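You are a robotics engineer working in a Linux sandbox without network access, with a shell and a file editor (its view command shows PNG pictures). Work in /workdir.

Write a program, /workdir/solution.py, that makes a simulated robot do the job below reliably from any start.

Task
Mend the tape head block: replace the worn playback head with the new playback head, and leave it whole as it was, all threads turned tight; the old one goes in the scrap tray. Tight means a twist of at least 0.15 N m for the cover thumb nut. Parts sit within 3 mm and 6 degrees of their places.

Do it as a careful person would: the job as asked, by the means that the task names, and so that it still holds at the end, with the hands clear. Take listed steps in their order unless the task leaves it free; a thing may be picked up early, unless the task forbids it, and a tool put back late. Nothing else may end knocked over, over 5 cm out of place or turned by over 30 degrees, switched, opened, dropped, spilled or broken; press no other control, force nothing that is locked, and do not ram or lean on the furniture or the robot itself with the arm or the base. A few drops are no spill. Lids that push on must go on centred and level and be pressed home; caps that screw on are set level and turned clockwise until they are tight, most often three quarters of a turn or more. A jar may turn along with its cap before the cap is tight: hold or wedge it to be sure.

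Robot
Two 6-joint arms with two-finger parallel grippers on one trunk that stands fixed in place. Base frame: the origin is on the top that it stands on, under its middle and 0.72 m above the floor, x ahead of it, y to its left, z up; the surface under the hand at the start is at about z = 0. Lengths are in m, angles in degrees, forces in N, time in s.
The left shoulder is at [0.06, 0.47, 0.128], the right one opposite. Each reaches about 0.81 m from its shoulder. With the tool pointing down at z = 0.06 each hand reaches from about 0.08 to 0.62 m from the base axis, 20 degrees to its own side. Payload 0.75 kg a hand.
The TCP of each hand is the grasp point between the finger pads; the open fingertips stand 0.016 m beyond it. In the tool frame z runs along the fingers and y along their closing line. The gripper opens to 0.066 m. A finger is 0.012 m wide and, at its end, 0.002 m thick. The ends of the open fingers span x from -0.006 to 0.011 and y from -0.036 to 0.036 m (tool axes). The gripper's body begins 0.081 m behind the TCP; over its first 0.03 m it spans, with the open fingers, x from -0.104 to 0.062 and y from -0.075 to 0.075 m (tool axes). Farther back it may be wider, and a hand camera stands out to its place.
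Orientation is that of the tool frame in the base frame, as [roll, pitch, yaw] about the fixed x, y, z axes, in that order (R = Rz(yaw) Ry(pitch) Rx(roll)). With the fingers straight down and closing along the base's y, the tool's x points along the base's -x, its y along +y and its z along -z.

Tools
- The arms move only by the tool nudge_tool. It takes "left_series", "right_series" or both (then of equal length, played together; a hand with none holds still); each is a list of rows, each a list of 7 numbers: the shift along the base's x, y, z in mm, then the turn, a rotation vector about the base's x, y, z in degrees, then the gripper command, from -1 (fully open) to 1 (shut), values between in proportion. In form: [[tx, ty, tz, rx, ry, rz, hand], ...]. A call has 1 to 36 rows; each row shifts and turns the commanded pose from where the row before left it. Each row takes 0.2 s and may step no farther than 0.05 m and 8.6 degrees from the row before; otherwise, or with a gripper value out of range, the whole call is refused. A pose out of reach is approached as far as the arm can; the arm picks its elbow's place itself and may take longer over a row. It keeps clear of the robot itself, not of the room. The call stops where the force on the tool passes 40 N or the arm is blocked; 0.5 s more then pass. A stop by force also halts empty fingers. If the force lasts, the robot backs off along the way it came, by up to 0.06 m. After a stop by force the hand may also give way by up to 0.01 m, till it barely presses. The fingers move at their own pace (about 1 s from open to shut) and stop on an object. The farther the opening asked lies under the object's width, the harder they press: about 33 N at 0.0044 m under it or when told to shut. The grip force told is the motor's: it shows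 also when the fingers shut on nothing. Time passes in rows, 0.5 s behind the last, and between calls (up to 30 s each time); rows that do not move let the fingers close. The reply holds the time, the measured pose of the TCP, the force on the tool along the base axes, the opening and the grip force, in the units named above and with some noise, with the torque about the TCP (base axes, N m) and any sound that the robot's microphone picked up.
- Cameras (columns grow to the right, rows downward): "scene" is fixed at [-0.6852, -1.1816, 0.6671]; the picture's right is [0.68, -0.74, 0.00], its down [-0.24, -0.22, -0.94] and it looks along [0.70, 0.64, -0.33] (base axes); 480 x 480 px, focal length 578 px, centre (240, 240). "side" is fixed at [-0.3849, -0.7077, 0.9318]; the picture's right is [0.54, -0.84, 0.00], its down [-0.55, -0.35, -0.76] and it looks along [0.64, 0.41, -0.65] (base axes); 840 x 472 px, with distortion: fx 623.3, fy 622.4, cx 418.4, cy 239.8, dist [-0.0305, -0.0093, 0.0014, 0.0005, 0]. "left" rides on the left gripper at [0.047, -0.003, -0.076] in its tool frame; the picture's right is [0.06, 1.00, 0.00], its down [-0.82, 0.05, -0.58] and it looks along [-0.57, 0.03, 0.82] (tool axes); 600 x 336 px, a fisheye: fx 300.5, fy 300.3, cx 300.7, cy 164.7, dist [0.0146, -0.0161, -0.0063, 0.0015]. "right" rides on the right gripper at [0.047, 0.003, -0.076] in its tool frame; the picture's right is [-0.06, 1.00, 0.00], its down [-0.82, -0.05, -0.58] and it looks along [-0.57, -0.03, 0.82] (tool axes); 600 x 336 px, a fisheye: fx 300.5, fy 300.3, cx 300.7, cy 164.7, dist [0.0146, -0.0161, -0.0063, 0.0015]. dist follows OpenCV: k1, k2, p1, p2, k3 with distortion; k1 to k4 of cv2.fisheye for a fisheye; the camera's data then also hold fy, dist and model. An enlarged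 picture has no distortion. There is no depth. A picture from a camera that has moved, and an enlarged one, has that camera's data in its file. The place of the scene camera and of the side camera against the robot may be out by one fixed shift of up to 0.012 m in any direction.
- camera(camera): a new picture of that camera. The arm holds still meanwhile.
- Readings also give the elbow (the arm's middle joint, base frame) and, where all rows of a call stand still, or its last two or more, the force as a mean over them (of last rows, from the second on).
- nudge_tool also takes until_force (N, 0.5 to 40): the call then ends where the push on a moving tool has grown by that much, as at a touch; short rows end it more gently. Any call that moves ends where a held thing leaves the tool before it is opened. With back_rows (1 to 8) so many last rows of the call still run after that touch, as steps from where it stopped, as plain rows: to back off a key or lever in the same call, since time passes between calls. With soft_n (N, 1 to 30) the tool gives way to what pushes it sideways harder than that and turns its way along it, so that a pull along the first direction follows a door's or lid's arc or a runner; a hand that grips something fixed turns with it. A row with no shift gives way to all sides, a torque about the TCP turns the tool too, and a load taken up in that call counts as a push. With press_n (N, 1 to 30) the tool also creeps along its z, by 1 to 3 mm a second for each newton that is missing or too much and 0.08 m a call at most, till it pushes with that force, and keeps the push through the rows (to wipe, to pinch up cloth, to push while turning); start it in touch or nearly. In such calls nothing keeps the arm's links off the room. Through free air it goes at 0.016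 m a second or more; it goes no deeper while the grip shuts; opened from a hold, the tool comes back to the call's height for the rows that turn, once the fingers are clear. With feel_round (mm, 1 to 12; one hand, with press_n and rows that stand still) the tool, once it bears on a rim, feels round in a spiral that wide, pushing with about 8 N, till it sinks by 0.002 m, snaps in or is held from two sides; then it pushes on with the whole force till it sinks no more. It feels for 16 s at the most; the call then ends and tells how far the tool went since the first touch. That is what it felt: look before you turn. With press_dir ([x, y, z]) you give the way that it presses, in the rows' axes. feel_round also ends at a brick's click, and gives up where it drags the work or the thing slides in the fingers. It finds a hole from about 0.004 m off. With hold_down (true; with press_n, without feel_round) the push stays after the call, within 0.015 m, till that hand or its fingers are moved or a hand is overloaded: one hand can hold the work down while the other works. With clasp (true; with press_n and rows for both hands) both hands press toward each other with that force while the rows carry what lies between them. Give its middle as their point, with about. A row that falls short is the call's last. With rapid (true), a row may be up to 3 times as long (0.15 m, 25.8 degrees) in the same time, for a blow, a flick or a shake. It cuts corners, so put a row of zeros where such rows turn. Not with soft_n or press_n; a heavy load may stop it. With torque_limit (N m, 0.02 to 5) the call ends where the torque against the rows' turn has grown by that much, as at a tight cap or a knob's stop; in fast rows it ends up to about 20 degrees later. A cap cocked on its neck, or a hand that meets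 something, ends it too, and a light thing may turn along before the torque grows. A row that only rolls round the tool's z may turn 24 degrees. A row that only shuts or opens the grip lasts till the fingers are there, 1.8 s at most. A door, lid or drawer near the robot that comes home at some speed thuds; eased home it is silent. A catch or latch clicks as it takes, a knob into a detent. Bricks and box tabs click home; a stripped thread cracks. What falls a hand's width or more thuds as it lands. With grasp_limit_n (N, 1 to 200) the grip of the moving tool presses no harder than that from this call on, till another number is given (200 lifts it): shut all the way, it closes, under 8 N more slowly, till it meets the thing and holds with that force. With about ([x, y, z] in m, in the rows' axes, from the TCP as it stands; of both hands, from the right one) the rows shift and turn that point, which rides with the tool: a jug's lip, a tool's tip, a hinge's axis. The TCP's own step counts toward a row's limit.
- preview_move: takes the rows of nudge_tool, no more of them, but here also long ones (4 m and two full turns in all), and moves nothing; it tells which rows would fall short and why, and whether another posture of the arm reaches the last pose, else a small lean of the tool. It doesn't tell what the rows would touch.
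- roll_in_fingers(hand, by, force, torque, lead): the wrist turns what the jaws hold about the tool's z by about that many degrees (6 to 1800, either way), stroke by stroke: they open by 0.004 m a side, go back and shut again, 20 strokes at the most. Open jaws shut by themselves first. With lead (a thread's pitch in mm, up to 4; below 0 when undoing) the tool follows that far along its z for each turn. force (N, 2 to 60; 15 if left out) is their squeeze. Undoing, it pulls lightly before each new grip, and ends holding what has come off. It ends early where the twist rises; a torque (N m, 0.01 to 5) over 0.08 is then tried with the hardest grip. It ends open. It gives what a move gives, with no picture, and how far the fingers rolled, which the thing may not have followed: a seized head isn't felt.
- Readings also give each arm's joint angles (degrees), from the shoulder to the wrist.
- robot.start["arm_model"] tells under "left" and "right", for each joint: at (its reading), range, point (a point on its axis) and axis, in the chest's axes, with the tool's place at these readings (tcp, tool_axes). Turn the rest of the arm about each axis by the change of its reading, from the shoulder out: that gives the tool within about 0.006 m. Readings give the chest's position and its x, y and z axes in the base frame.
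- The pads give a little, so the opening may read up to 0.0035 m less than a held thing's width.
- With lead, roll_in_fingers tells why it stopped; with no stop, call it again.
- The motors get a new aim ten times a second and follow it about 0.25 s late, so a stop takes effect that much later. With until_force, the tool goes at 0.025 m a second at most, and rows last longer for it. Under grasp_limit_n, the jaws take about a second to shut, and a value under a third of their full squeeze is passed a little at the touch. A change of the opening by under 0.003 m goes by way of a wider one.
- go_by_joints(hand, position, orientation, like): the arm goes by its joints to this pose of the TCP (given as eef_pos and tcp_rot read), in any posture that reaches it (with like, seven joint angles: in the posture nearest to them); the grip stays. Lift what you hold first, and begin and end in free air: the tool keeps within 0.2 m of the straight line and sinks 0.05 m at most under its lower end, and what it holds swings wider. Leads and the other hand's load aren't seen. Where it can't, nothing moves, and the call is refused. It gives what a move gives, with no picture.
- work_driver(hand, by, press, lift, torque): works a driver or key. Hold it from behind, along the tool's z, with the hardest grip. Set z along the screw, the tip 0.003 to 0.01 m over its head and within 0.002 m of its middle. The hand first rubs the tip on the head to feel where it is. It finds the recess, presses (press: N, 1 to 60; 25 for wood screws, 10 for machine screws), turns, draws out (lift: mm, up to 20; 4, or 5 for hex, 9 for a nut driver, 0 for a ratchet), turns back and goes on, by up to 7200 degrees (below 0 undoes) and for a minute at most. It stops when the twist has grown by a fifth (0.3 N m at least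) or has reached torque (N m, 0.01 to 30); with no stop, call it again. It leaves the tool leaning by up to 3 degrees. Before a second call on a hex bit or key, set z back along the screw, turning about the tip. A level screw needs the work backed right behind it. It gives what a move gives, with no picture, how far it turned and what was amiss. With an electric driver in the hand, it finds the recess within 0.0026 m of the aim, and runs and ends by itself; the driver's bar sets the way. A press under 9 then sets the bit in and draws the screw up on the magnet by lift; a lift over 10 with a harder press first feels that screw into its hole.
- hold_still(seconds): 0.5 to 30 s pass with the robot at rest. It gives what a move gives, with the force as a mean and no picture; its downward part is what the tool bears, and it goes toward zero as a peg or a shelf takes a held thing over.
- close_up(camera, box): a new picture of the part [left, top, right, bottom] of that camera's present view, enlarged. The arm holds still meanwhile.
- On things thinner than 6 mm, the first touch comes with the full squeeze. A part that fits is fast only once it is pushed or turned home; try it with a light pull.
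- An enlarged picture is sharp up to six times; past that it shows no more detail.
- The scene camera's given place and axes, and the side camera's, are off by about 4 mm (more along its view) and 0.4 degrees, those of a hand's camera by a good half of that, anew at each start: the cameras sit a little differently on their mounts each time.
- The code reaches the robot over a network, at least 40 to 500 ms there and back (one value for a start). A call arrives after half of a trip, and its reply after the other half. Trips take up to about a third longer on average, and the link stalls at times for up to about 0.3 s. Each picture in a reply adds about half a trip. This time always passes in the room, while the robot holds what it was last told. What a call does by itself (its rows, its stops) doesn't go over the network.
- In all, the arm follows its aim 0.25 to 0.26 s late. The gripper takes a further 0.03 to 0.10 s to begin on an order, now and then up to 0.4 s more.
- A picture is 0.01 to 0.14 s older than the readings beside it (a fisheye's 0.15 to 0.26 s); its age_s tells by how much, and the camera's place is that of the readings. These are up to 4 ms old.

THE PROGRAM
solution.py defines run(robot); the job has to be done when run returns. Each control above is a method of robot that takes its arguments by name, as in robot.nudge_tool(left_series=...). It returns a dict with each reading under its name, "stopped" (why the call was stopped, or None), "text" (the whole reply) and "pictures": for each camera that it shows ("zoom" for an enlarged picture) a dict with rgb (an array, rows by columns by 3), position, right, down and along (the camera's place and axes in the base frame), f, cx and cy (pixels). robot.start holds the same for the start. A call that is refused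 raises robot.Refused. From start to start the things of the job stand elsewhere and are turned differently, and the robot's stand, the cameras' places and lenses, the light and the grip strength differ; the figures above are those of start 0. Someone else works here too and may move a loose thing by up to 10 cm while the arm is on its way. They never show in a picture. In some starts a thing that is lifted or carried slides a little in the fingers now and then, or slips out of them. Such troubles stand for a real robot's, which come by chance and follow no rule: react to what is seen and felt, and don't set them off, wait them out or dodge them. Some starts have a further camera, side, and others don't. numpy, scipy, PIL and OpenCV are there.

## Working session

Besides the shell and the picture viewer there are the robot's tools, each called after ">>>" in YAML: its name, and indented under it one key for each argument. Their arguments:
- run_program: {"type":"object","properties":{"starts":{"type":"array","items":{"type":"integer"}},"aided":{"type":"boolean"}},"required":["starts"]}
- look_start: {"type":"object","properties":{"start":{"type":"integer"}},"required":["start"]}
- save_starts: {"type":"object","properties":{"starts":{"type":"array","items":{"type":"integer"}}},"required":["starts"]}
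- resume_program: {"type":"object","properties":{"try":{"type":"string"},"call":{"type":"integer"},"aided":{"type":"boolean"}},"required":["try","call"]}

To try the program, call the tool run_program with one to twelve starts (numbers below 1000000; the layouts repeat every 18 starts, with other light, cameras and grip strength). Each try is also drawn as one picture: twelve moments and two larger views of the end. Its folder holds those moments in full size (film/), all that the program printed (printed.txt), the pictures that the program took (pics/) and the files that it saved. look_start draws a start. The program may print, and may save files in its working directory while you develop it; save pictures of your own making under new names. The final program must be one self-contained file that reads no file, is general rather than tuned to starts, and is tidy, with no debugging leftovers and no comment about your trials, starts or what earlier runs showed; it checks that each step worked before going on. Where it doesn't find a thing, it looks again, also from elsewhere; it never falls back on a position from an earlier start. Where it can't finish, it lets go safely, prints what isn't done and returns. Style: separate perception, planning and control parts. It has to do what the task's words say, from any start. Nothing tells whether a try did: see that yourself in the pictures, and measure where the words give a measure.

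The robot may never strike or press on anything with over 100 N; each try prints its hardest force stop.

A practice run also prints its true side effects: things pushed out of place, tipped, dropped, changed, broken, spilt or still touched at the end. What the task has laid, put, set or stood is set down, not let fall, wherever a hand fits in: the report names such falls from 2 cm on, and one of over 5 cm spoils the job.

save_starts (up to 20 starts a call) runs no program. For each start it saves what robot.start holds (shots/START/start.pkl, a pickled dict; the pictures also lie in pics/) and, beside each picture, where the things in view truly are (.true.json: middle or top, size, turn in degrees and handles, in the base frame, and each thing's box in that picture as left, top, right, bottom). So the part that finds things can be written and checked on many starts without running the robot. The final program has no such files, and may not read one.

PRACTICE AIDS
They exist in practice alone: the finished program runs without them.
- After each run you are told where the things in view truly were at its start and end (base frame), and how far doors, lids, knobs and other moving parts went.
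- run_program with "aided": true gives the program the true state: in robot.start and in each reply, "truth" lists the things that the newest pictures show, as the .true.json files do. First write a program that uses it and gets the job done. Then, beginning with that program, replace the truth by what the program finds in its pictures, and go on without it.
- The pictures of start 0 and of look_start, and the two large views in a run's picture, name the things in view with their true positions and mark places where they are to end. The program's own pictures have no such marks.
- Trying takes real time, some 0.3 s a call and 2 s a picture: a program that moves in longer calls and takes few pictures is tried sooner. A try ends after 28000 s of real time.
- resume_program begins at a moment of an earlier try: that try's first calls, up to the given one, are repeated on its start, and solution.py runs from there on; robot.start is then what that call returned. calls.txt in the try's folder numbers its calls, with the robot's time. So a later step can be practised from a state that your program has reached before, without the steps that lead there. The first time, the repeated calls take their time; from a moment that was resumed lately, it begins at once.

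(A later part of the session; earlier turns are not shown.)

```bash
cd /workdir; cat dev/new/13_eyes.py
```

```text
# ======================================================================================================================
# Control: looking
# ======================================================================================================================

class Eyes:
    """Moves the cameras to find things, and keeps the bench up to date with what they show."""
    LOOKOUTS = ((0.22, 0.2, 0), (0.2, 0.27, -55), (0.24, 0.3, 40))  # x, y and heading of the left hand

    def __init__(self, bench, terrain, planner, hands):
        self.bench, self.terrain, self.planner, self.hands = bench, terrain, planner, hands
        self.world = bench.world
        self.outlook = []

    def survey(self, lookout):
        """Takes wide pictures of the whole table with both cameras."""
        x, y, heading = lookout
        self.outlook = []
        for limb in self.planner.limbs:
            arm, side = self.hands.use(limb), np.sign(limb.chain.shoulder[1])
            arm.opening = arm.OPEN
            for lean in (-26, -2, 22):
                self.hands.go(hand_pose((x, side * y, 0.3), side * heading, lean))
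                self.outlook.append(arm.look(wide=True))
            if limb.table_colour is None:
                limb.table_colour = commonest_colour(self.outlook[-3:])

    def look_at(self, spot, distance, taken=(), limb=None, along=None):
        """Takes a picture of a spot from another side than the looks taken so far, at best along a direction."""
        postures = {key: value for key, value in self.hands.postures().items() if limb in (None, key)}
        limb, pose = self.planner.viewpoint(spot, distance, taken, postures, along)
        arm = self.hands.use(limb)
        arm.opening = arm.OPEN
        self.hands.go(pose)
        return arm.look()

    def calibrate(self, limb):
        """Measures where a camera sits from the fingers in its pictures, and its arm's errors from the block."""
        block, taken = self.bench.block, []
        for _ in range(2):
            look = self.look_at(apply(self.bench.pose(block), 0.04 * UP), 0.2, taken, limb)
            guess, covariance = self.world.expect(limb.sight_of_fingers)
            look.blocked[:] = False
            fit = search(look, finger_shape(look.gap), guess, 2 * covariance + spread(0.3, 0.02))
            if fit.support > 0.5:
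                self.world.learn(limb.sight_of_fingers, Fit(fit.pose, fit.covariance + spread(0.2, 0.05)))
            look.block_fingers(inv(self.world[limb.mount]), look.gap)
            self.confirm(block, look)
            taken.append(look)

    def _follow(self, look, name, shape, model, slacks, sure, gain, screens=()):
        """Updates a pose by a fit near where it is expected, giving it more slack till the fit is sure.

        A fit with more slack counts only if it gains that much support. Tells whether the picture shows the shape.
        """
        guess, covariance = self.world.expect(model)
        best, needed = Fit(guess, covariance), None
        for slack in slacks:
            fit = search(look, shape, guess, 2 * (covariance + slack) + spread(0.5, 0.2), screens)
            if needed is None or fit.support * min(1, fit.length / (best.length + 1)) > best.support + gain:
                best, needed = fit, slack
            if best.support > sure:
                break
        if best.support > 0.7 * sure:
            self.world.loosen(name, needed)
            self.world.learn(model, best)
            return True
        return False

    def _screens(self, look, thing):
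        """The shapes that may hide a thing, with their poses in the camera's frame."""
        screens = [(other.shape, inv(look.camera) @ self.bench.pose(other))
                   for other in self.bench.standing() if other is not thing]
        if self.hands.part:
            screens.append((self.hands.part.shape, inv(self.world[look.limb.mount]) @ self.hands.in_hand))
        return screens

    def track(self, thing, look):
        """Updates a thing's pose from a picture; tells whether the picture shows it about where it was."""
        look.limb.moved_to(look.angles)
        turn = 100 * MM / thing.size.max()
        level = frame(axes=self.world[thing.name][:3, :3].T)
        slacks = [spread((shift, shift, 0), (0, 0, shift * turn / 1.5), level) for shift in (0.3, 5)]
        model = look.limb.sight_of(thing.name, look.angles)
        sure = 0.66 if thing is self.bench.block else 0.52
        return self._follow(look, thing.name, thing.shape, model, slacks, sure, 0.05, self._screens(look, thing))

    def confirm(self, thing, look):
        if not self.track(thing, look):
            self.bench.lose(thing, self.world[thing.name])
            raise Trouble(f'the {thing.name} is not where it was')

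    def review(self, part):
        """Looks whether a loose part is still in its place, and else leaves it to be searched for when it is needed."""
        pose = self.bench.pose(part)
        with suppress(OutOfSight):
            if self.track(part, self.look_at(apply(pose, part.middle), 0.16)):
                return
        self.terrain.occupy(pose[:3, 3])
        self.bench.lose(part, pose)

    def see_held(self, look):
        """Updates the held part's pose, which may have slid in the fingers."""
        self.hands.check_hold()
        pads = inv(self.hands.in_hand) @ PADS
        slacks = [spread((sideways, 0.05, down), (0.1, tilt, 0.1), pads)
                  for sideways, down, tilt in ((0.15, 0.15, 0.4), (0.7, 4, 1), (3.5, 3.5, 6))]
        self._follow(look, 'held', self.hands.part.shape, look.limb.sight_of_held('held'), slacks, 0.58, 0.24)

    def shows_bare(self, look, part, pose):
        """Whether the picture shows nothing but table where the held part is to lie."""
        corners = apply(pose, part.shape.corners)
        steps = [np.arange(low - 8 * MM, high + 8 * MM, 3 * MM) for low, high in zip(corners.min(0), corners.max(0))]
        points = plane_grid(*steps[:2], 0.0)
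        edges, shown = look.at(look.outlines(), points)
        near = part.shape.hides(apply(inv(pose), pose[:3, 3] + UP), apply(inv(pose), points.reshape(-1, 3)), 8 * MM)
        into_part = inv(self.hands.held_pose)
        hidden = part.shape.hides(apply(into_part, look.camera[:3, 3]), apply(into_part, points.reshape(-1, 3)), 4 * MM)
        return np.sum((shown & (edges > 0.5)).ravel() & near & ~hidden) < 12

    def seating(self, part, expected, doubt):
        """A part's pose against its seat, as pictures from two sides show it; None if it is not there.

        The doubt is that in the height, in millimetres, of the pose at which it is expected. A part that also fits
        its seat turned by a quarter is seen from the front, and counts as turned if that explains the pictures better.
        """
        bench, looks, blocks = self.bench, [], []
        others, turns = bench.block_without(part), range(0, 360, 90) if part.has_front else [0]
        for _ in range(2):
            pose = bench.pose(bench.block) @ part.seat @ expected
            along = pose[:3, 1] if part.has_front and not looks else None
            looks.append(self.look_at(apply(pose, part.middle), 0.15, looks, along=along))
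            self.confirm(bench.block, looks[-1])
            blocks.append(inv(looks[-1].camera) @ bench.pose(bench.block))

        def measured(turn):
            fits = []
            start = part.seat @ expected @ flat(0, 0, 0, turn)
            self.world.declare('seating', start, spread((1, 1, doubt), (1.5, 1.5, 3)))
            for look, block in zip(looks, blocks):
                def model(values):
                    return block @ values['seating'], {'seating': np.eye(6)}
                guess, covariance = self.world.expect(model)
                fits.append(search(look, part.shape, guess, covariance + spread(0.4, 0.3), [(others, block)]))
                self.world.learn(model, Fit(fits[-1].pose, fits[-1].covariance + spread(0.2, 0.2)))
            return sum(fit.evidence for fit in fits) - 6 * bool(turn), fits, inv(part.seat) @ self.world['seating']
        _, fits, offset = max(map(measured, turns), key=lambda result: result[0])
        return offset if np.mean([fit.support for fit in fits]) > 0.4 else None

    def find(self, thing):
        """Looks for a lost thing: where it was last, round about there, and then all over the table."""
        ways, tried = [self._examine] * (thing is not self.bench.cover) + [self._examine_aslant] * bool(thing.blob), []
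        for spot in self._leads(thing, tried):
            with suppress(OutOfSight):
                if all(np.linalg.norm(spot - old) > 0.015 for old in tried) and any(way(thing, spot) for way in ways):
                    return
            tried.append(spot)
        raise Trouble(f'the {thing.name} was not found')

    def _floors(self, thing, spot, radius):
        """The heights of the broad level surfaces near a spot that the thing may lie on."""
        bench, floors = self.bench, [0.0]
        if thing in bench.parts and np.linalg.norm((spot - bench.pose(bench.block)[:3, 3])[:2]) < radius + 0.12:
            floors += [0.016] + [0.062] * (bench.cover.state == 'seated')
        return floors

    def _sweep(self, look, thing, centre, radius, avoided=()):
        heights = self.terrain.known([thing])

        def allowed(points):
            gaps = [np.linalg.norm(points - spot, axis=2) > 0.015 for spot in avoided]
            return np.all([np.abs(heights[self.terrain.cells(points)] - centre[2]) < 0.012, *gaps], 0)
        return Sweep(look, thing, centre, radius, allowed).best_places(thing.lies())

    def _leads(self, thing, tried):
        """Spots, on the surface under it, where the thing may be."""
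        if thing.last_seen is not None:
            last = apply(thing.last_seen, thing.middle) * [1, 1, 0]
            if thing.lowest(thing.last_seen) < 0.008 or thing is self.bench.cover:
                yield last
            yield from self._leads_round(thing, last, tried, 3)
        for index, lookout in enumerate(self.LOOKOUTS):
            if index or thing.last_seen is not None:
                self.survey(lookout)
            for rank, spot in enumerate(self.terrain.leads(thing, self.outlook)[:3] * [1, 1, 0]):
                yield spot
                if rank == 0:
                    yield from self._leads_round(thing, spot, tried, 2)

    def _leads_round(self, thing, centre, tried, count):
        """The likeliest spot round a centre, in each of so many looks."""
        taken = []
        with suppress(OutOfSight):
            for _ in range(count):
                taken.append(self.look_at(centre, 0.26, taken))
                found = []
                for floor in self._floors(thing, centre, 0.14):
                    scores, poses = self._sweep(taken[-1], thing, centre + floor * UP, 0.14, tried)
                    found.append((scores.max(), apply(poses[scores.argmax()], thing.middle) * [1, 1, 0] + floor * UP))
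                score, spot = max(found, key=lambda pair: pair[0])
                if score > 0.012:
                    yield spot

    def _examine(self, thing, spot):
        """Looks at a spot from three sides, and takes the thing's pose from the pictures if they show it there."""
        size, lies = thing.size.max(), thing.lies()
        looks, scores, poses = [], [], []

        def fitted(look, pose):
            prior = spread((3, 3, 7), (3.5, 3.5, 4), frame(thing.middle, pose[:3, :3].T))
            return search(look, thing.shape, inv(look.camera) @ pose, prior, self._screens(look, thing))

        for _ in range(3):
            looks.append(self.look_at(spot + UP * thing.size[2] / 2, 0.13 + 0.55 * size, looks))
            swept = self._sweep(looks[-1], thing, spot, 0.025 + 0.45 * size)
            scores.append(swept[0])
            poses.append(swept[1])
            best = poses[-1][scores[-1].argmax()]
            if len(looks) == 1 and fitted(looks[0], best).support < 0.3:
                return False
            spot = np.append(apply(best, thing.middle)[:2], spot[2])
        total, rivals = np.sum(scores, 0), []
        for index in np.argsort(-total):
            distinct = all(apart(lies[index], lies[other])[1] > 40 for other in rivals)
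            if distinct and len(rivals) < 8 and (not rivals or total[index] > 0.6 * total.max()):
                rivals.append(index)
        fits = {index: [fitted(look, pose[index]) for look, pose in zip(looks, poses)] for index in rivals}

        def merit(index):
            middle = crossing(looks, [apply(fit.pose, thing.middle) for fit in fits[index]])
            sunk = apply(poses[0][index], thing.middle)[2] - middle[2]
            return sum(fit.evidence for fit in fits[index]) + 150 * total[index] - min(excess(sunk - 1.5 * MM, MM), 20)
        index = max(rivals, key=merit)
        if thing.colour and thing is not self.bench.block and max(
                look.colour_share(thing, fit.pose) for look, fit in zip(looks, fits[index])) < 0.25:
            return False
        tilt = 4 if lies[index][2, 2] < 0.9 else 0.5 if thing in self.bench.parts else 0.05
        return self._adopt(thing, looks, fits[index], [pose[index] for pose in poses], spot[2], tilt)

    def _examine_aslant(self, part, spot):
        """The same for a part that may lean on other things, beginning with the patch of its colour."""
        looks, spot = [], spot + 0.025 * UP
        for _ in range(3):
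            looks.append(self.look_at(spot, 0.13 + 0.55 * part.size.max(), looks))
            agreement, pose = fit_colour(looks, part.colour, part.blob, spot)
            if agreement < 0.1:
                return False
            spot = pose[:3, 3]
        levers = np.maximum(np.roll(part.size, 1), np.roll(part.size, 2))
        prior = spread(3, np.maximum(np.degrees(4.5 * MM / levers), 2), frame(part.middle))
        for _ in range(2):
            rivals = [([search(look, part.shape, inv(look.camera) @ pose @ twin, prior, self._screens(look, part))
                        for look in looks], twin) for twin in part.blob.twins]
            fits, twin = max(rivals, key=lambda rival: sum(fit.evidence for fit in rival[0]))
            poses = [look.camera @ fit.pose for look, fit in zip(looks, fits)]
            pose = poses[np.argmax([fit.evidence for fit in fits])] @ inv(twin)
        return self._adopt(part, looks, fits, poses, 0.0, 4)

    def _adopt(self, thing, looks, fits, poses, floor, tilt):
        """Takes in a thing that was found, with that much doubt in its tilt.

        The looks together tell whether it lies on the floor or on something.
        """
        first = int(np.argmax([fit.support for fit in fits]))
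        pose, small = poses[first], thing in self.bench.parts
        expected = thing.last_seen is not None and apart(thing.last_seen, pose)[0] < 0.03
        least = 0.55 if thing is self.bench.shield else 0.38 if thing.colour or expected else 0.48
        if np.median([fit.support for fit in fits]) < least:
            return False
        level = frame(axes=pose[:3, :3].T)
        self.world.declare(thing.name, pose, spread((20, 20, 7 if small else 0.3), (tilt, tilt, 8), level))
        looks[first].limb.moved_to(looks[first].angles)
        self.world.learn(looks[first].limb.sight_of(thing.name, looks[first].angles), fits[first])
        if not any([self.track(thing, look) for look in looks if look is not looks[first]]):
            return False
        sunk = floor - thing.lowest(self.world[thing.name])
        if small and sunk > -4 * MM:
            on_floor = Fit(raised(self.world[thing.name], sunk), spread((100, 100, 0.3), 30, level))
            self.world.learn(lambda values: (values[thing.name], {thing.name: np.eye(6)}), on_floor)
        middle = apply(self.world[thing.name], thing.middle)
        if small and not thing.blob and self.terrain.known([thing])[self.terrain.cells(middle)] > middle[2]:
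            return False
        self.bench.mark(thing, 'loose')
        self.terrain.explain(thing)
        return True
```

```bash
cd /workdir; cat dev/new/10_plan.py
```

```text
# ======================================================================================================================
# Planning
# ======================================================================================================================

def hand_points(gap):
    """Points on the outside of the hand, in the tool's frame."""
    fingers = np.unique(np.vstack(list(finger_points(gap, FINGER_PIECES[:1], 3))).round(5), axis=0)
    ring = circle(2, sides=20)
    body = ring * np.where(ring[:, :1] < 0, [104, 75], [62, 75])
    rest = [at_height(body * share, -81) for share in (0.4, 0.7, 1)]
    rest += [at_height(body, -111), at_height(ring[::2] * 60, -160), at_height(ring[::2] * 50, -220)]
    return np.vstack([fingers, np.vstack(rest) * MM])


def outline_points(shape):
    return np.vstack([shape.corners, shape.edges[::6, :3]])


def carried(poses, points):
    """The points as each of many poses carries them."""
    poses = np.asarray(poses, np.float32)
    return points.astype(np.float32) @ poses[:, :3, :3].transpose(0, 2, 1) + poses[:, None, :3, 3]


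def nearest(clouds, point):
    """How near each cloud of points comes to the upright line through a point."""
    return np.linalg.norm(clouds[..., :2] - point[:2], axis=2).min(1)


def excess(value, scale):
    """A cost that sets in where the value passes zero."""
    return (np.maximum(value, 0) / scale) ** 2


def within_reach(chain, pose, radius=np.inf):
    """The pose, moved toward the shoulder if the wrist would lie beyond the radius or stretch the arm."""
    wrist = chain.wrist(pose)
    radius = min(radius, np.sqrt(max(chain.span(15) ** 2 - wrist[2] ** 2, 0.01)))
    return flat(*wrist[:2] * min(0.0, radius / np.linalg.norm(wrist[:2]) - 1)) @ pose


def joint_line(chain, vias):
    """Joint angles in small steps along straight lines through the given ones."""
    track = [vias[0]]
    for start, end in zip(vias, vias[1:]):
        distance, angle = apart(chain.forward(start), chain.forward(end))
        count = int(max(distance / 0.012, angle / 5, np.abs(end - start).max() / 5)) + 1
        track += list(np.linspace(start, end, count + 1)[1:])
    return np.array(track)


def paced(chain, track):
    """Joint angles along a track at the pace of the rows, slower up and down than across."""
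    poses = [chain.forward(angles) for angles in track]
    steps = [max(np.linalg.norm((b - a)[:3, 3] / [0.036, 0.036, 0.02]), apart(a, b)[1] / 7.5, 1e-6)
             for a, b in zip(poses, poses[1:])]
    clock = np.cumsum([0] + steps)
    times = np.linspace(0, clock[-1], int(clock[-1]) + 2)[1:]
    return np.column_stack([np.interp(times, clock, joint) for joint in np.transpose(track)])


@dataclass
class Goals:
    """Poses for a part, what each of them costs, and whether they lie on the block."""
    poses: np.ndarray
    costs: np.ndarray
    on_block: bool = False


@dataclass
class Move:
    """The next carry of a part: by which arm and grip, to which pose, and whether that is a goal or a halt."""
    limb: Limb
    grip: Grip
    pose: np.ndarray
    final: bool


class Planner:
    """Chooses arms, grips, places, viewpoints and routes by their cost in reach and nearness to things."""
    HANDLING = 8.0  # the cost of setting a part down and taking it up again
    CARRYING = 5.0  # the cost of a metre
    SHOULDER_ROOM = 0.125  # how far the hand has to stay from the axis of its own shoulder

    def __init__(self, bench, terrain, limbs):
        self.bench, self.terrain, self.limbs = bench, terrain, limbs
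        self.failures = []

    def maps(self, without=()):
        """The heights of what is known, the same grown by a cell, and those of what is feared."""
        known = self.terrain.known(without) + self.terrain.robot
        return known, ndimage.maximum_filter(known, 3), self.terrain.feared()

    @staticmethod
    def strain(limb, tools):
        """The cost of the arm's postures for the tool's poses; infinite out of reach."""
        angles = limb.chain.inverse(tools)
        leeway = limb.chain.leeway(angles)
        cost = excess([20, 15, 32, 20, 25, 25] - leeway, 10).sum(-1) + excess(75 - angles[..., 2], 20)
        return np.where(leeway.min(-1) < 7, np.inf, cost + (angles[..., 3] / 60) ** 2 + (angles[..., 5] / 200) ** 2)

    def walls(self, limb, tools, points, margin):
        """The cost of bringing the hand's points or the forearm near a wall."""
        hand, forearm = (self.terrain.clearance(cloud).min(1) for cloud in (points, limb.chain.forearm(tools)))
        gap = np.minimum(hand, forearm - 0.04) - 2 * margin
        return np.where(gap < -0.02, np.inf, excess(0.035 - gap, 0.015))

    def effort(self, limb, tools, gap, maps, margin=5 * MM):
        """The cost of the tool's poses; infinite where the arm cannot take them or the hand would hit something."""
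        costs = self.strain(limb, tools)
        chosen = np.isfinite(costs)
        points = carried(tools[chosen], hand_points(gap))
        cells = self.terrain.cells(points)
        known, near, feared = ((layer[cells] - points[..., 2]).max(1) for layer in maps)
        costs[chosen] += np.select([known > 0, near > 0], [np.inf, 30], excess(near + margin, margin))
        costs[chosen] += excess(feared + 0.02, 0.025) + self.walls(limb, tools[chosen], points, margin)
        costs[chosen] += excess(0.06 + margin - nearest(points, (0, 0)), 0.012)
        costs[chosen] += excess(self.SHOULDER_ROOM + margin - nearest(points, limb.chain.shoulder), 0.011)
        for side, failed in self.failures:
            if side == limb.side:
                miss = np.sum(((tools - failed)[:, :3] / [0.6, 0.6, 0.6, 0.08]) ** 2, (1, 2))
                costs += 10 * np.exp(-miss)
        return costs

    def handling(self, part, poses, options, on_block):
        """The cost of taking up or setting down the part at each of the poses with each arm and grip."""
        maps = self.maps([part, self.bench.block] if on_block else [part])
        costs = np.full((len(poses), len(options)), np.inf)
        for column, (limb, grip) in enumerate(options):
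            tools = poses @ grip.pose
            chosen = (np.abs(tools[:, 2, 1]) < 0.8) & (tools[:, 2, 2] < -0.55)
            if chosen.any() and (not on_block or grip.from_above and grip.cost < 1):
                tools = tools[chosen]
                clear = raised(tools, part.depth + 0.02) if on_block else drawn_back(tools, 0.04)
                costs[chosen, column] = (self.effort(limb, tools, grip.width + 0.014, maps) + self.strain(limb, clear)
                                         + 4 * (1 + tools[:, 2, 2]) + grip.cost / 2)
        return costs

    def sites(self, part, rests):
        """Poses in which the part can lie on bare table."""
        room = self.terrain.room([part])
        spots = self.terrain.POINTS[::9, ::9][room[::9, ::9] > 0.035]
        reach = np.min([np.linalg.norm((spots - limb.chain.shoulder)[:, :2], axis=1) for limb in self.limbs], 0)
        lies = [flat(0, 0, 0, yaw) @ rest for rest, _ in rests for yaw in range(0, 360, 30)]
        poses = np.array([frame(spot) for spot in spots[reach < 0.58]]).reshape(-1, 1, 4, 4) @ lies
        poses = poses.reshape(-1, 4, 4)
        clearance = room[self.terrain.cells(carried(poses, outline_points(part.shape)[::3]))].min(1)
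        fits = clearance > 0.02
        return Goals(poses[fits], excess(0.06 - clearance[fits], 0.015))

    def aside(self, part):
        """Places for a part until it is needed again, off the ground that both arms reach and from the new head."""
        sites = self.sites(part, part.rests[:1])
        spots = sites.poses[:, :3, 3]
        farther = np.max([np.linalg.norm((spots - limb.chain.shoulder)[:, :2], axis=1) for limb in self.limbs], 0)
        costs = sites.costs + np.minimum(excess(0.7 - farther, 0.08), 2.0)
        if self.bench.new.state == 'loose':
            costs += excess(0.16 - np.linalg.norm(spots - self.bench.pose(self.bench.new)[:3, 3], axis=1), 0.04)
        return Goals(sites.poses, costs)

    def lies_well(self, part):
        """Whether a part stands upright on the table with room around it."""
        if part.state != 'loose':
            return False
        pose = self.bench.pose(part)
        room = self.terrain.room([part])[self.terrain.cells(apply(pose, outline_points(part.shape)))].min()
        return pose[2, 2] > 0.98 and pose[2, 3] < 4 * MM and room > 0.025

    def in_tray(self, part):
        tray = self.bench.pose(self.bench.tray)
        offsets = [(x, y, yaw) for x in (-0.02, 0, 0.02) for y in (-0.012, 0, 0.012) for yaw in range(0, 360, 30)]
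        poses = [tray @ flat(x, y, 4 * MM, yaw) for x, y, yaw in offsets]
        return Goals(np.array(poses), np.array([np.hypot(x, y) / 0.02 for x, y, _ in offsets]))

    def on_seat(self, part):
        seat = self.bench.pose(self.bench.block) @ part.seat
        poses = [seat @ flat(0, 0, 0, yaw) for yaw in (range(0, 360, 15) if part in self.bench.nuts else [0])]
        return Goals(np.array(poses), np.zeros(len(poses)), on_block=True)

    def options(self, holds):
        return [(limb, grip) for limb in self.limbs for grip in holds]

    def pinching(self, cover, poses):
        """The cost of taking the cover by a long edge at each of the poses."""
        pinches = [grip for grip in cover.grips if abs(grip.pose[1, 2]) > 0.9]
        return self.handling(cover, poses, self.options(pinches), False).min(1)

    def taking(self, part):
        """The cost of taking up a loose part."""
        return self.handling(part, self.bench.pose(part)[None], self.options(part.grips), False).min()

    def dragging(self, part):
        """The arm, the tool's pose on top of a loose part, and the shift that best drags it into the open."""
        pose, maps = self.bench.pose(part), self.maps([part])
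        outline = apply(pose, outline_points(part.shape))
        room = self.terrain.distances(np.maximum(maps[0], maps[2]) > outline[:, 2].min() + 3 * MM)
        shifts = np.vstack([at_height(circle(2 * length, sides=12), 0) for length in (0.025, 0.05)])
        ways = outline + shifts[:, None, None] * np.array([0.3, 0.6, 1.0, 1.0])[:, None, None]
        crowding = 10 * excess(0.04 - room[self.terrain.cells(ways)], 0.02).mean((1, 2))
        top = np.append(apply(pose, part.middle)[:2], outline[:, 2].max() + 5 * MM)
        tools = np.array([hand_pose(top, heading, lean) @ inv(PADS) for heading in range(0, 360, 30)
                          for lean in (0, 20, -20)])
        choices = []
        for limb in self.limbs:
            start = self.effort(limb, tools, 0, maps) + self.strain(limb, drawn_back(tools, 0.04)) + 30 * tools[:, 2, 2]
            for shift, crowded in zip(shifts, crowding):
                costs = start + self.effort(limb, frame(shift) @ tools, 0, maps) + crowded
                choices.append((costs.min(), limb, inv(pose) @ tools[costs.argmin()], shift))
        cost, *choice = min(choices, key=lambda choice: choice[0])
        return choice if np.isfinite(cost) else None

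    def for_rocking(self, cover):
        """Places where the cover can lie on its handle, and be rocked and pinched."""
        sites = self.sites(cover, cover.rests[1:2])
        return Goals(sites.poses, sites.costs + self.pinching(cover, sites.poses @ cover_rocked(1)))

    def rocking(self, cover):
        """The arm and the tool's pose that rock the cover on its handle: level if it is not, else fit for a pinch."""
        pose = self.bench.pose(cover)
        if abs(pose[2, 1]) > 0.35:
            side, cost = np.sign(pose[2, 1]), 0.0
        else:
            cost, side = min((self.pinching(cover, (pose @ cover_rocked(side))[None])[0], side) for side in (-1, 1))
        options = self.options(cover_holds((0, side * 19, -7), 180, 0))
        costs = self.handling(cover, pose[None], options, False)[0] + cost
        return options[costs.argmin()] if costs.min() < 2 * self.HANDLING else None

    def risk(self, part, source, move):
        """The cost of a carry's route; the higher it leads, the worse a slip would be."""
        points = np.vstack([hand_points(move.grip.width), apply(inv(move.grip.pose), outline_points(part.shape))])
        track = self.route(move.limb, *(raised(pose, 0.03) @ move.grip.pose for pose in (source, move.pose)), points)
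        return sum(0.03 + excess(move.limb.chain.forward(angles)[2, 3] - 0.12, 0.1) for angles in track)

    def next_move(self, part, source, goals, hold=None):
        """The first carry of the cheapest way to a goal, with up to two halts for a new grip or the other arm."""
        options = self.options(part.grips) + ([hold] if hold else [])
        if hold:
            take = np.append(np.full(len(options) - 1, np.inf), 0.0)
        else:
            take = self.handling(part, source[None], options, part.state == 'seated')[0]

        def way(start, ends):
            return self.CARRYING * np.linalg.norm(ends[:, :2, 3] - start[:2, 3], axis=1)

        def best(costs, poses, final):
            """A route's risk counts against the same arm's moves that end nearby, till those are tried themselves."""
            risks, tried = np.zeros(costs.shape), {}
            index = np.unravel_index(costs.argmin(), costs.shape)
            while index not in tried and len(tried) < 12 and np.isfinite(costs[index]):
                move = Move(*options[index[1]], poses[index[0]], final)
                risk = self.risk(part, source, move)
                tried[index] = (costs[index] + risk, costs[index], move)
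                alike = np.outer(np.exp(-(way(move.pose, poses) / 0.6) ** 2), [arm is move.limb for arm, _ in options])
                risks = np.maximum(risks, risk * alike)
                index = np.unravel_index((costs + risks).argmin(), costs.shape)
            return min(tried.values(), key=lambda choice: choice[0])[1:] if tried else (np.inf, None)

        if not len(goals.poses):
            raise Trouble(f'there is no room for the {part.name}')
        arrive = self.handling(part, goals.poses, options, goals.on_block) + goals.costs[:, None]
        choices = [best(take + arrive + way(source, goals.poses)[:, None], goals.poses, True)]
        for rests, enough in ((part.rests[:1], 2 * self.HANDLING), (part.rests[:5], 4 * self.HANDLING)):
            sites = self.sites(part, rests) if min(cost for cost, _ in choices) > enough else None
            if sites is None or not len(sites.poses):
                continue
            use, halt = self.handling(part, sites.poses, options, False), sites.costs + self.HANDLING
            onward = (use + arrive.min(0)).min(1) + way(goals.poses[arrive.min(1).argmin()], sites.poses)
            onward = np.minimum(onward, (use + (use + (halt + onward)[:, None]).min(0)).min(1))
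            choices.append(best(take + use + (halt + onward + way(source, sites.poses))[:, None], sites.poses, False))
        cost, move = min(choices, key=lambda choice: choice[0])
        if not np.isfinite(cost):
            raise Trouble(f'no arm can take the {part.name} to its place')
        return move

    def turning(self, nut, turn):
        """The arm, and the tool's pose in the nut's frame, from which it best rolls by the turn about the nut."""
        starts = np.array([hand_pose([0, 0, 21 * MM], heading) for heading in range(0, 360, 10)])
        maps, choices = self.maps([self.bench.block]), []
        for limb in self.limbs:
            tools = self.bench.pose(nut) @ starts
            costs = np.mean([self.effort(limb, tools @ flat(0, 0, 0, roll), 0.03, maps) for roll in
                             np.linspace(0, turn, 12)], 0) + self.strain(limb, raised(tools, 0.035))
            choices.append((costs.min(), limb, starts[costs.argmin()]))
        cost, limb, start = min(choices, key=lambda choice: choice[0])
        if not np.isfinite(cost):
            raise Trouble(f'no arm can turn the {nut.name}')
        return limb, start

    def viewpoint(self, spot, distance, taken, postures, along):
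        """An arm and a pose from which its camera sees the spot, from another side than in the looks taken.

        The postures give, for each arm that may be used, its joint angles and the cost of using it. If a level
        direction is given, the camera is to look well along it.
        """
        ray, camera = np.array([-0.37, 0, 0.93]), np.array([0.047, 0, -0.076])
        ways = np.array([(heading, lean, share) for heading in range(0, 360, 20) for lean in (-25, -10, 5, 20, 35)
                         for share in (1, 1.25, 1.6)])
        tools = np.array([hand_pose(spot, heading, lean) @ frame(-camera - share * distance * ray)
                          for heading, lean, share in ways])
        costs = ((ways[:, 1] - 5) / 20) ** 2 + 8 * (ways[:, 2] - 1)
        if along is not None:
            costs += excess(0.45 - tools[:, :3, :3] @ ray @ along, 0.1)
        for look in taken:
            costs += 8 * np.exp(-np.sum((tools[:, :3, :3] @ ray - unit(spot - look.camera[:3, 3])) ** 2, 1) / 0.5 ** 2)
        maps, choices = self.maps(), []
        for limb, (angles, toll) in postures.items():
            travel = np.abs(limb.chain.inverse(tools) - angles).max(1) / 120
            total = costs + toll + travel + self.effort(limb, tools, 0.066, maps, margin=0.02)
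            choices.append((total.min(), limb, tools[total.argmin()]))
        cost, limb, tool = min(choices, key=lambda choice: choice[0])
        if not np.isfinite(cost):
            raise OutOfSight(f'no camera can be brought over {np.round(spot, 2)}')
        return limb, tool

    def route(self, limb, start, goal, points):
        """True joint angles, one set a row, that take the points on the tool low but clear over all things."""
        chain, terrain = limb.chain, self.terrain
        heights = terrain.skyline()
        ends = [chain.inverse(start), chain.inverse(goal)]
        choices = []
        for radius in (np.inf, 0.42, 0.28, 0.2):
            inner = [chain.inverse(within_reach(chain, pose, radius)) for pose in (start, goal)]
            poses = np.array([chain.forward(angles) for angles in joint_line(chain, [ends[0], *inner, ends[1]])])
            crowded = np.maximum(self.SHOULDER_ROOM - nearest(carried(poses, points), chain.shoulder), 0)
            poses[:, :2, 3] += unit(chain.wrist(poses)[:, :2]) * ndimage.maximum_filter1d(crowded, 5)[:, None]
            cloud = carried(poses, points)
            needed = poses[:, 2, 3] + np.maximum((heights[terrain.cells(cloud)] - cloud[..., 2]).max(1) + 0.015, 0)
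            needed = ndimage.maximum_filter1d(needed, 7)
            poses[:, 2, 3] = np.minimum(np.maximum.accumulate(needed), np.maximum.accumulate(needed[::-1])[::-1])
            reached = np.array([within_reach(chain, pose) for pose in poses])
            over = chain.inverse(reached)
            track = np.vstack([joint_line(chain, [ends[0], over[0]]), over, joint_line(chain, [over[-1], ends[1]])])
            cloud = carried(reached, points)
            brushes = np.any(np.maximum(terrain.robot, heights)[terrain.cells(cloud)] > cloud[..., 2], 1).sum()
            track = paced(chain, track)
            choices.append((len(track) + 5 * brushes + 50 * np.any(chain.leeway(track) < 0), track))
        return min(choices, key=lambda choice: choice[0])[1]
```

```bash
cd /workdir; cat dev/new/11_arm.py dev/new/12_hands.py
```

```text
# ======================================================================================================================
# Control: the arms
# ======================================================================================================================

FINGERTIPS = flat(0, 0, 12 * MM)


def tolerances(across, along):
    """How far a step may miss, in the tool's frame, given the misses allowed across and along the fingers."""
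    return np.concatenate([[across, across, along], np.radians([0.7, 0.7, 0.4]) * max(1, across / (0.5 * MM))])


class Link:
    """The robot's controls, with its newest readings and the sounds that it has heard."""

    def __init__(self, robot):
        self.robot, self.readings, self.sounds = robot, robot.start, ''

    def call(self, control, **arguments):
        try:
            reply = getattr(self.robot, control)(**arguments)
        except self.robot.Refused as refusal:
            raise Trouble(f'{control} was refused: {refusal}')
        if 'left_eef_pos' in reply:
            self.readings = reply
        self.sounds += str(reply.get('heard', ''))
        return reply


class Arm:
    """Moves one arm to true poses, making up for the sag and the friction of its joints."""
    FRICTION = np.array([0.18, 0.45, 0.48, 0.1, 0.22, 0.15])  # degrees by which a turning joint trails its command
    BINDING = np.array([0.0, 1.5, 0.0, 0.0, 0.0, 0.0])  # degrees more for each metre of the hand's lever
    DROOP = np.array([0.0, -2.7, -1.4, 0.0, 0.0, 0.0])  # degrees of sag for each metre of that lever
    STIFFNESS = np.array([45.0, 230.0, 330.0, 10.0, 70.0, 10.0])  # N m for each radian
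    SMALLEST_STEP = np.array([0.07, 0.13, 0.13, 0.05, 0.05, 0.12])
    OPEN = 66 * MM
    OUT_OF_REACH = 'a pose was out of reach'

    def __init__(self, link, limb):
        self.link, self.limb, self.chain, self.side = link, limb, limb.chain, limb.side
        self.aim = self.goal = tool_reading(link.readings, self.side)
        self.opening = self.OPEN
        self.trims = np.zeros((2, 6))  # what each joint has been found to need more, going back and forth

    @property
    def angles(self):
        return self.chain.inverse(tool_reading(self.link.readings, self.side))

    @property
    def pose(self):
        return self.limb.tool(self.angles)

    @property
    def gap(self):
        return self.link.readings[self.side + '_finger_gap']

    @property
    def twisting(self):
        """The torque with which the last joint rolls the tool."""
        return -tool_reading(self.link.readings, self.side)[:3, 2] @ self.link.readings[self.side + '_wrist_torque']

    def height_over(self, pose):
        return self.pose[2, 3] - pose[2, 3]

    def look(self, wide=False):
        if wide:
            picture = self.link.call('camera', camera=self.side)['pictures'][self.side]
        else:
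            picture = self.link.call('close_up', camera=self.side, box=[100, 0, 500, 336])['pictures']['zoom']
        return Look(picture, self.limb, self.angles, self.gap)

    def command_for(self, angles, way=0):
        """The command that holds the joints at these angles, or drives them there the given way (-1, 0, 1)."""
        levers = self.limb.levers(angles)
        lead = self.FRICTION + self.BINDING * np.abs(levers) + (self.trims[1] - self.trims[0]) / 2
        return np.clip(angles + self.DROOP * levers + self.trims.mean(0) + way * lead, *self.chain.limits.T)

    def nudge(self, rows, **options):
        """Plays (shift, turn, opening) rows; gives the reason if they were cut short."""
        rows = [np.hstack([shift / MM, turn, np.clip(1 - 2 * opening / self.OPEN, -1, 1)]).tolist()
                for shift, turn, opening in rows]
        reply = self.link.call('nudge_tool', **{self.side + '_series': rows}, **options)
        reason = reply['stopped'] or 'out of reach' in reply['text'] and self.OUT_OF_REACH
        if reason:
            self.reset_aim()
        return reason

    def reset_aim(self):
        """Commands the pose at which the arm stands, since the command is not known at the start or after a stop."""
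        aim, self.aim = self.chain.forward(self.command_for(self.angles)), tool_reading(self.link.readings, self.side)
        with suppress(Trouble):
            self.link.call('go_by_joints', hand=self.side, position=aim[:3, 3].tolist(),
                           orientation=Rotation.from_matrix(aim[:3, :3]).as_euler('xyz', degrees=True).tolist(),
                           like=self.link.readings[self.side + '_joint angles'])
            self.aim = aim

    def send(self, commands, openings=None, **options):
        """Plays joint commands, each in as few rows as it takes; gives the reason if they were cut short."""
        rows, aim = [], self.aim
        for command, opening in zip(commands, openings or [self.opening] * len(commands)):
            move = untwist(inv(aim) @ self.chain.forward(command))
            only_rolls = np.linalg.norm(move[:3]) < 0.02 * MM and np.linalg.norm(move[3:5]) < 1e-4
            move[:5] *= not only_rolls
            shift, turn = aim[:3, :3] @ move[:3], np.degrees(aim[:3, :3] @ move[3:])
            count = 1 + int(max(np.linalg.norm(shift) / 0.049, np.linalg.norm(turn) / (23.9 if only_rolls else 8.5)))
            rows += [(shift / count, turn / count, opening)] * count
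            aim = frame(aim[:3, 3] + shift, rot(turn) @ aim[:3, :3])
        for first in range(0, len(rows), 36):
            reason = self.nudge(rows[first:first + 36], **options)
            if reason:
                return reason
        self.aim = aim
        return None

    def follow(self, track):
        """Goes through true joint angles, one set a row; gives the reason if it was cut short."""
        commands, previous, way = [], self.angles, np.zeros(6)
        for angles in map(self.limb.readings_for, track):
            way = np.where(np.abs(angles - previous) > 0.02, np.sign(angles - previous), way)
            commands.append(self.command_for(angles, way))
            previous = angles
        return self.send(commands + [commands[-1], self.command_for(previous)])

    def line_to(self, pose, pace):
        """True joint angles along the straight way to a pose, as far as the joints allow."""
        start = self.pose
        distance, angle = apart(start, pose)
        shares = np.linspace(0, 1, int(max(distance / pace, angle / 6)) + 2)
        track = self.chain.inverse(np.array([start @ twist(untwist(inv(start) @ pose) * share) for share in shares]))
        allowed = (self.chain.leeway(track[1:]).min(1) > 0) & (np.abs(np.diff(track, axis=0)).max(1) < 30)
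        return track[1:][:np.cumprod(allowed).sum()] if allowed[0] else track[:1]

    def swing(self, track):
        """Goes along a planned track in free air."""
        self.goal, self.trims = self.chain.forward(track[-1]), self.trims / 2
        self._check(self.follow(track), 0.02)

    def slide(self, pose, pace=6 * MM):
        """Goes straight to a pose nearby."""
        self.goal = pose
        self._check(self.follow(self.line_to(pose, pace)), 0.012)

    def retreat(self, pose):
        """Goes straight toward a pose nearby, as far as it can."""
        self.follow(self.line_to(within_reach(self.chain, pose), 8 * MM))

    def _check(self, reason, tolerance):
        distance, angle = apart(self.pose, self.goal)
        if reason not in (None, self.OUT_OF_REACH) or distance > tolerance or angle > 8:
            raise Trouble(reason or f'the {self.side} arm fell short by {distance:.3f} m and {angle:.0f} degrees')

    def _edge(self, pose, tip, scale, push=0.0):
        """One small step of a tip on the tool, in which the wrist makes up for what the big joints would miss.

        Gives the joint angles aimed at, the way that each joint was driven, and the reason if it was cut short.
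        """
        angles = self.angles
        miss = untwist(inv(self.pose @ tip) @ pose @ tip) / scale
        slopes = np.radians(adjoint(inv(tip)) @ self.chain.jacobian(angles)) / scale[:, None]
        active = np.ones(6, bool)
        for joints in (slice(0, 3), slice(0, 6), slice(0, 0)):
            step = np.linalg.lstsq(slopes * active, miss, rcond=None)[0]
            active[joints] &= np.abs(step[joints]) > self.SMALLEST_STEP[joints]
        way, goal = np.sign(step) * active, angles + step
        driven = self.command_for(goal, way) + np.degrees(push * self.limb.levers(angles) / self.STIFFNESS)
        return goal, way, self.send([driven] * 3 + [self.command_for(goal)] * 2)

    def settle(self, pose, across, along, tip=FINGERTIPS, tries=8):
        """Edges the joints on till the tool rests at a pose, learning how far each of them trails its command."""
        stretch = 1 / np.sin(np.radians(min(self.angles[2], 90))) ** 2
        self.goal, scale = pose, tolerances(across, along * stretch)
        for _ in range(tries):
            miss = untwist(inv(self.pose @ tip) @ pose @ tip) / scale
            if max(np.linalg.norm(miss[:2]), np.abs(miss[2:]).max()) < 1:
                return
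            goal, way, reason = self._edge(pose, tip, scale)
            self._check(reason, 0.012)
            short = 0.45 * np.clip(goal - self.angles, -0.5, 0.5)
            self.trims = np.clip(self.trims + short * [way < 0, way > 0], -0.6, 0.6)

    def descend(self, pose, tip, push=0.0):
        """Steps straight down to a pose, or till something bears the tool, pressing that much harder than lightly."""
        give = np.sum(self.limb.levers(self.angles) ** 2 / self.STIFFNESS)
        step, stalls, way = np.clip(6 * give, 2.5 * MM, 6 * MM), 0, 0
        while stalls < 2 and self.height_over(pose) > -2 * MM:
            height = self.height_over(pose)
            _, way, reason = self._edge(raised(pose, height - step), tip, tolerances(0.4 * MM, 1.5 * MM), push)
            if reason or push and height - self.height_over(pose) < step:
                break
            stalls = stalls + 1 + (height < 2 * MM) if height - self.height_over(pose) < step / 3 else 0
        self.send([self.command_for(self.angles, way / 2)])

    def press(self, force, shifts, **options):
        """Shifts the tool, row by row, while it presses down."""
        rows = [(shift, np.zeros(3), self.opening) for shift in shifts]
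        if not self.nudge(rows, press_n=force, press_dir=[0, 0, -1], **options):
            self.reset_aim()

    def feel_round(self):
        """Lets the tool feel round for a way down from the rim that it bears on."""
        self.press(8, np.zeros((3, 3)), feel_round=3)

    def set_fingers(self, opening, **options):
        """Opens or shuts the fingers and waits for them."""
        self.opening = opening
        self.nudge([(np.zeros(3), np.zeros(3), opening)], **options)

    def roll(self, turn):
        """Turns the last joint alone, the others staying as they were commanded."""
        reason = self.send([self.chain.inverse(self.aim) + [0, 0, 0, 0, 0, turn]])
        if reason:
            raise Trouble(reason)

    def strokes(self, turn, count, squeeze):
        """Turns what lies between the fingers by strokes of the last joint, coming back open each time."""
        rolls = np.linspace(0, turn, int(abs(turn) / 23.5) + 2)
        commands = list(self.chain.inverse(self.aim) + np.outer(rolls, np.eye(6)[5]))
        openings = ([0.0] * len(rolls) + [self.opening] * len(rolls)) * count + [self.opening] * 3
        commands = (commands + commands[::-1]) * count + commands[:1] * 3
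        self.goal = self.pose
        self._check(self.send(commands, openings, grasp_limit_n=squeeze), 0.012)
class Hands:
    """Both arms: one works, with or without a part in its fingers, while the other waits out of the way."""

    def __init__(self, link, bench, planner):
        self.bench, self.planner = bench, planner
        self.arms = {limb: Arm(link, limb) for limb in planner.limbs}
        self.arm, self.part, self.width = None, None, None

    @staticmethod
    def waiting_pose(arm):
        return hand_pose(arm.chain.shoulder * [1, 0.96, 0] + [0.2, 0, 0.33], 0)

    def withdraw(self):
        """Draws both arms in, and only then swings them aside, so that they cannot meet."""
        for arm in self.arms.values():
            arm.reset_aim()
        for kept in ([0, 5], []):
            for arm in self.arms.values():
                goal = arm.chain.inverse(self.waiting_pose(arm))
                goal[kept] = arm.angles[kept]
                arm.swing(paced(arm.chain, joint_line(arm.chain, [arm.angles, goal])))

    def use(self, limb):
        if self.arm is not self.arms[limb]:
            self.park()
            self.arm = self.arms[limb]
        return self.arm

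    def park(self):
        if self.arm:
            self.go(self.waiting_pose(self.arm))
            self.arm = None

    def go(self, pose):
        """Takes the working hand to a pose through free air."""
        points = hand_points(max(self.arm.gap, self.arm.opening))
        if self.part:
            points = np.vstack([points, apply(self.in_hand, outline_points(self.part.shape))])
        self.arm.swing(self.planner.route(self.arm.limb, self.arm.pose, pose, points))

    def postures(self):
        """For each arm its joint angles and the cost of turning to it."""
        return {limb: (arm.angles, 0 if self.arm in (arm, None) else 4) for limb, arm in self.arms.items()}

    @property
    def in_hand(self):
        """The held part's pose in the tool's frame."""
        return self.bench.world['held']

    @property
    def held_pose(self):
        return self.arm.pose @ self.in_hand

    @property
    def tip(self):
        """The foot of the held part, as a point on the tool."""
        return frame(self.in_hand[:3, 3])

    def hold(self):
        return (self.arm.limb, Grip(inv(self.in_hand), self.width)) if self.part else None

    def close_on(self, part, grip):
        """Shuts the fingers, which centre the part and set it square between them."""
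        shift = untwist(inv(self.arm.pose) @ self.bench.pose(part) @ grip.pose) * [1, 0, 1, 0, 1, 0]
        self.arm.set_fingers(0, grasp_limit_n=30)
        if abs(self.arm.gap - grip.width) > 3.5 * MM:
            gap = self.arm.gap
            self.arm.set_fingers(grip.width + 10 * MM)
            if part.state == 'loose':
                self.bench.lose(part, self.bench.pose(part))
            raise Trouble(f'the fingers closed to {gap:.4f} m instead of on the {part.name}')
        pose = twist(shift) @ inv(grip.pose)
        self.bench.world.declare('held', pose, spread((0.8, 0.3, 0.8), (0.5, 1.5, 1.0), inv(pose)))
        self.part, self.width = part, grip.width
        self.bench.mark(part, 'held')

    def still_holding(self):
        """Tells whether a part is in the fingers, and gives it up as lost if it has left them."""
        if self.part and self.arm.gap < max(self.width - 5 * MM, self.width / 2):
            self.bench.lose(self.part, self.held_pose)
            self.part = None
        return self.part is not None

    def check_hold(self):
        part = self.part
        if not self.still_holding():
            raise Trouble(f'the {part.name} has slipped out of the fingers')

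    def lower(self, tool, push=0.0):
        """Lowers the held part toward a pose of the tool till it bears on something; gives its height over that."""
        self.arm.descend(tool, self.tip, push)
        self.check_hold()
        return self.arm.height_over(tool)

    def let_go(self, clearance):
        """Opens the fingers by that much and draws them back."""
        self.arm.set_fingers(self.width + clearance)
        self.part = None
        self.back_off()

    def back_off(self):
        self.arm.retreat(drawn_back(self.arm.pose, 0.035))
```

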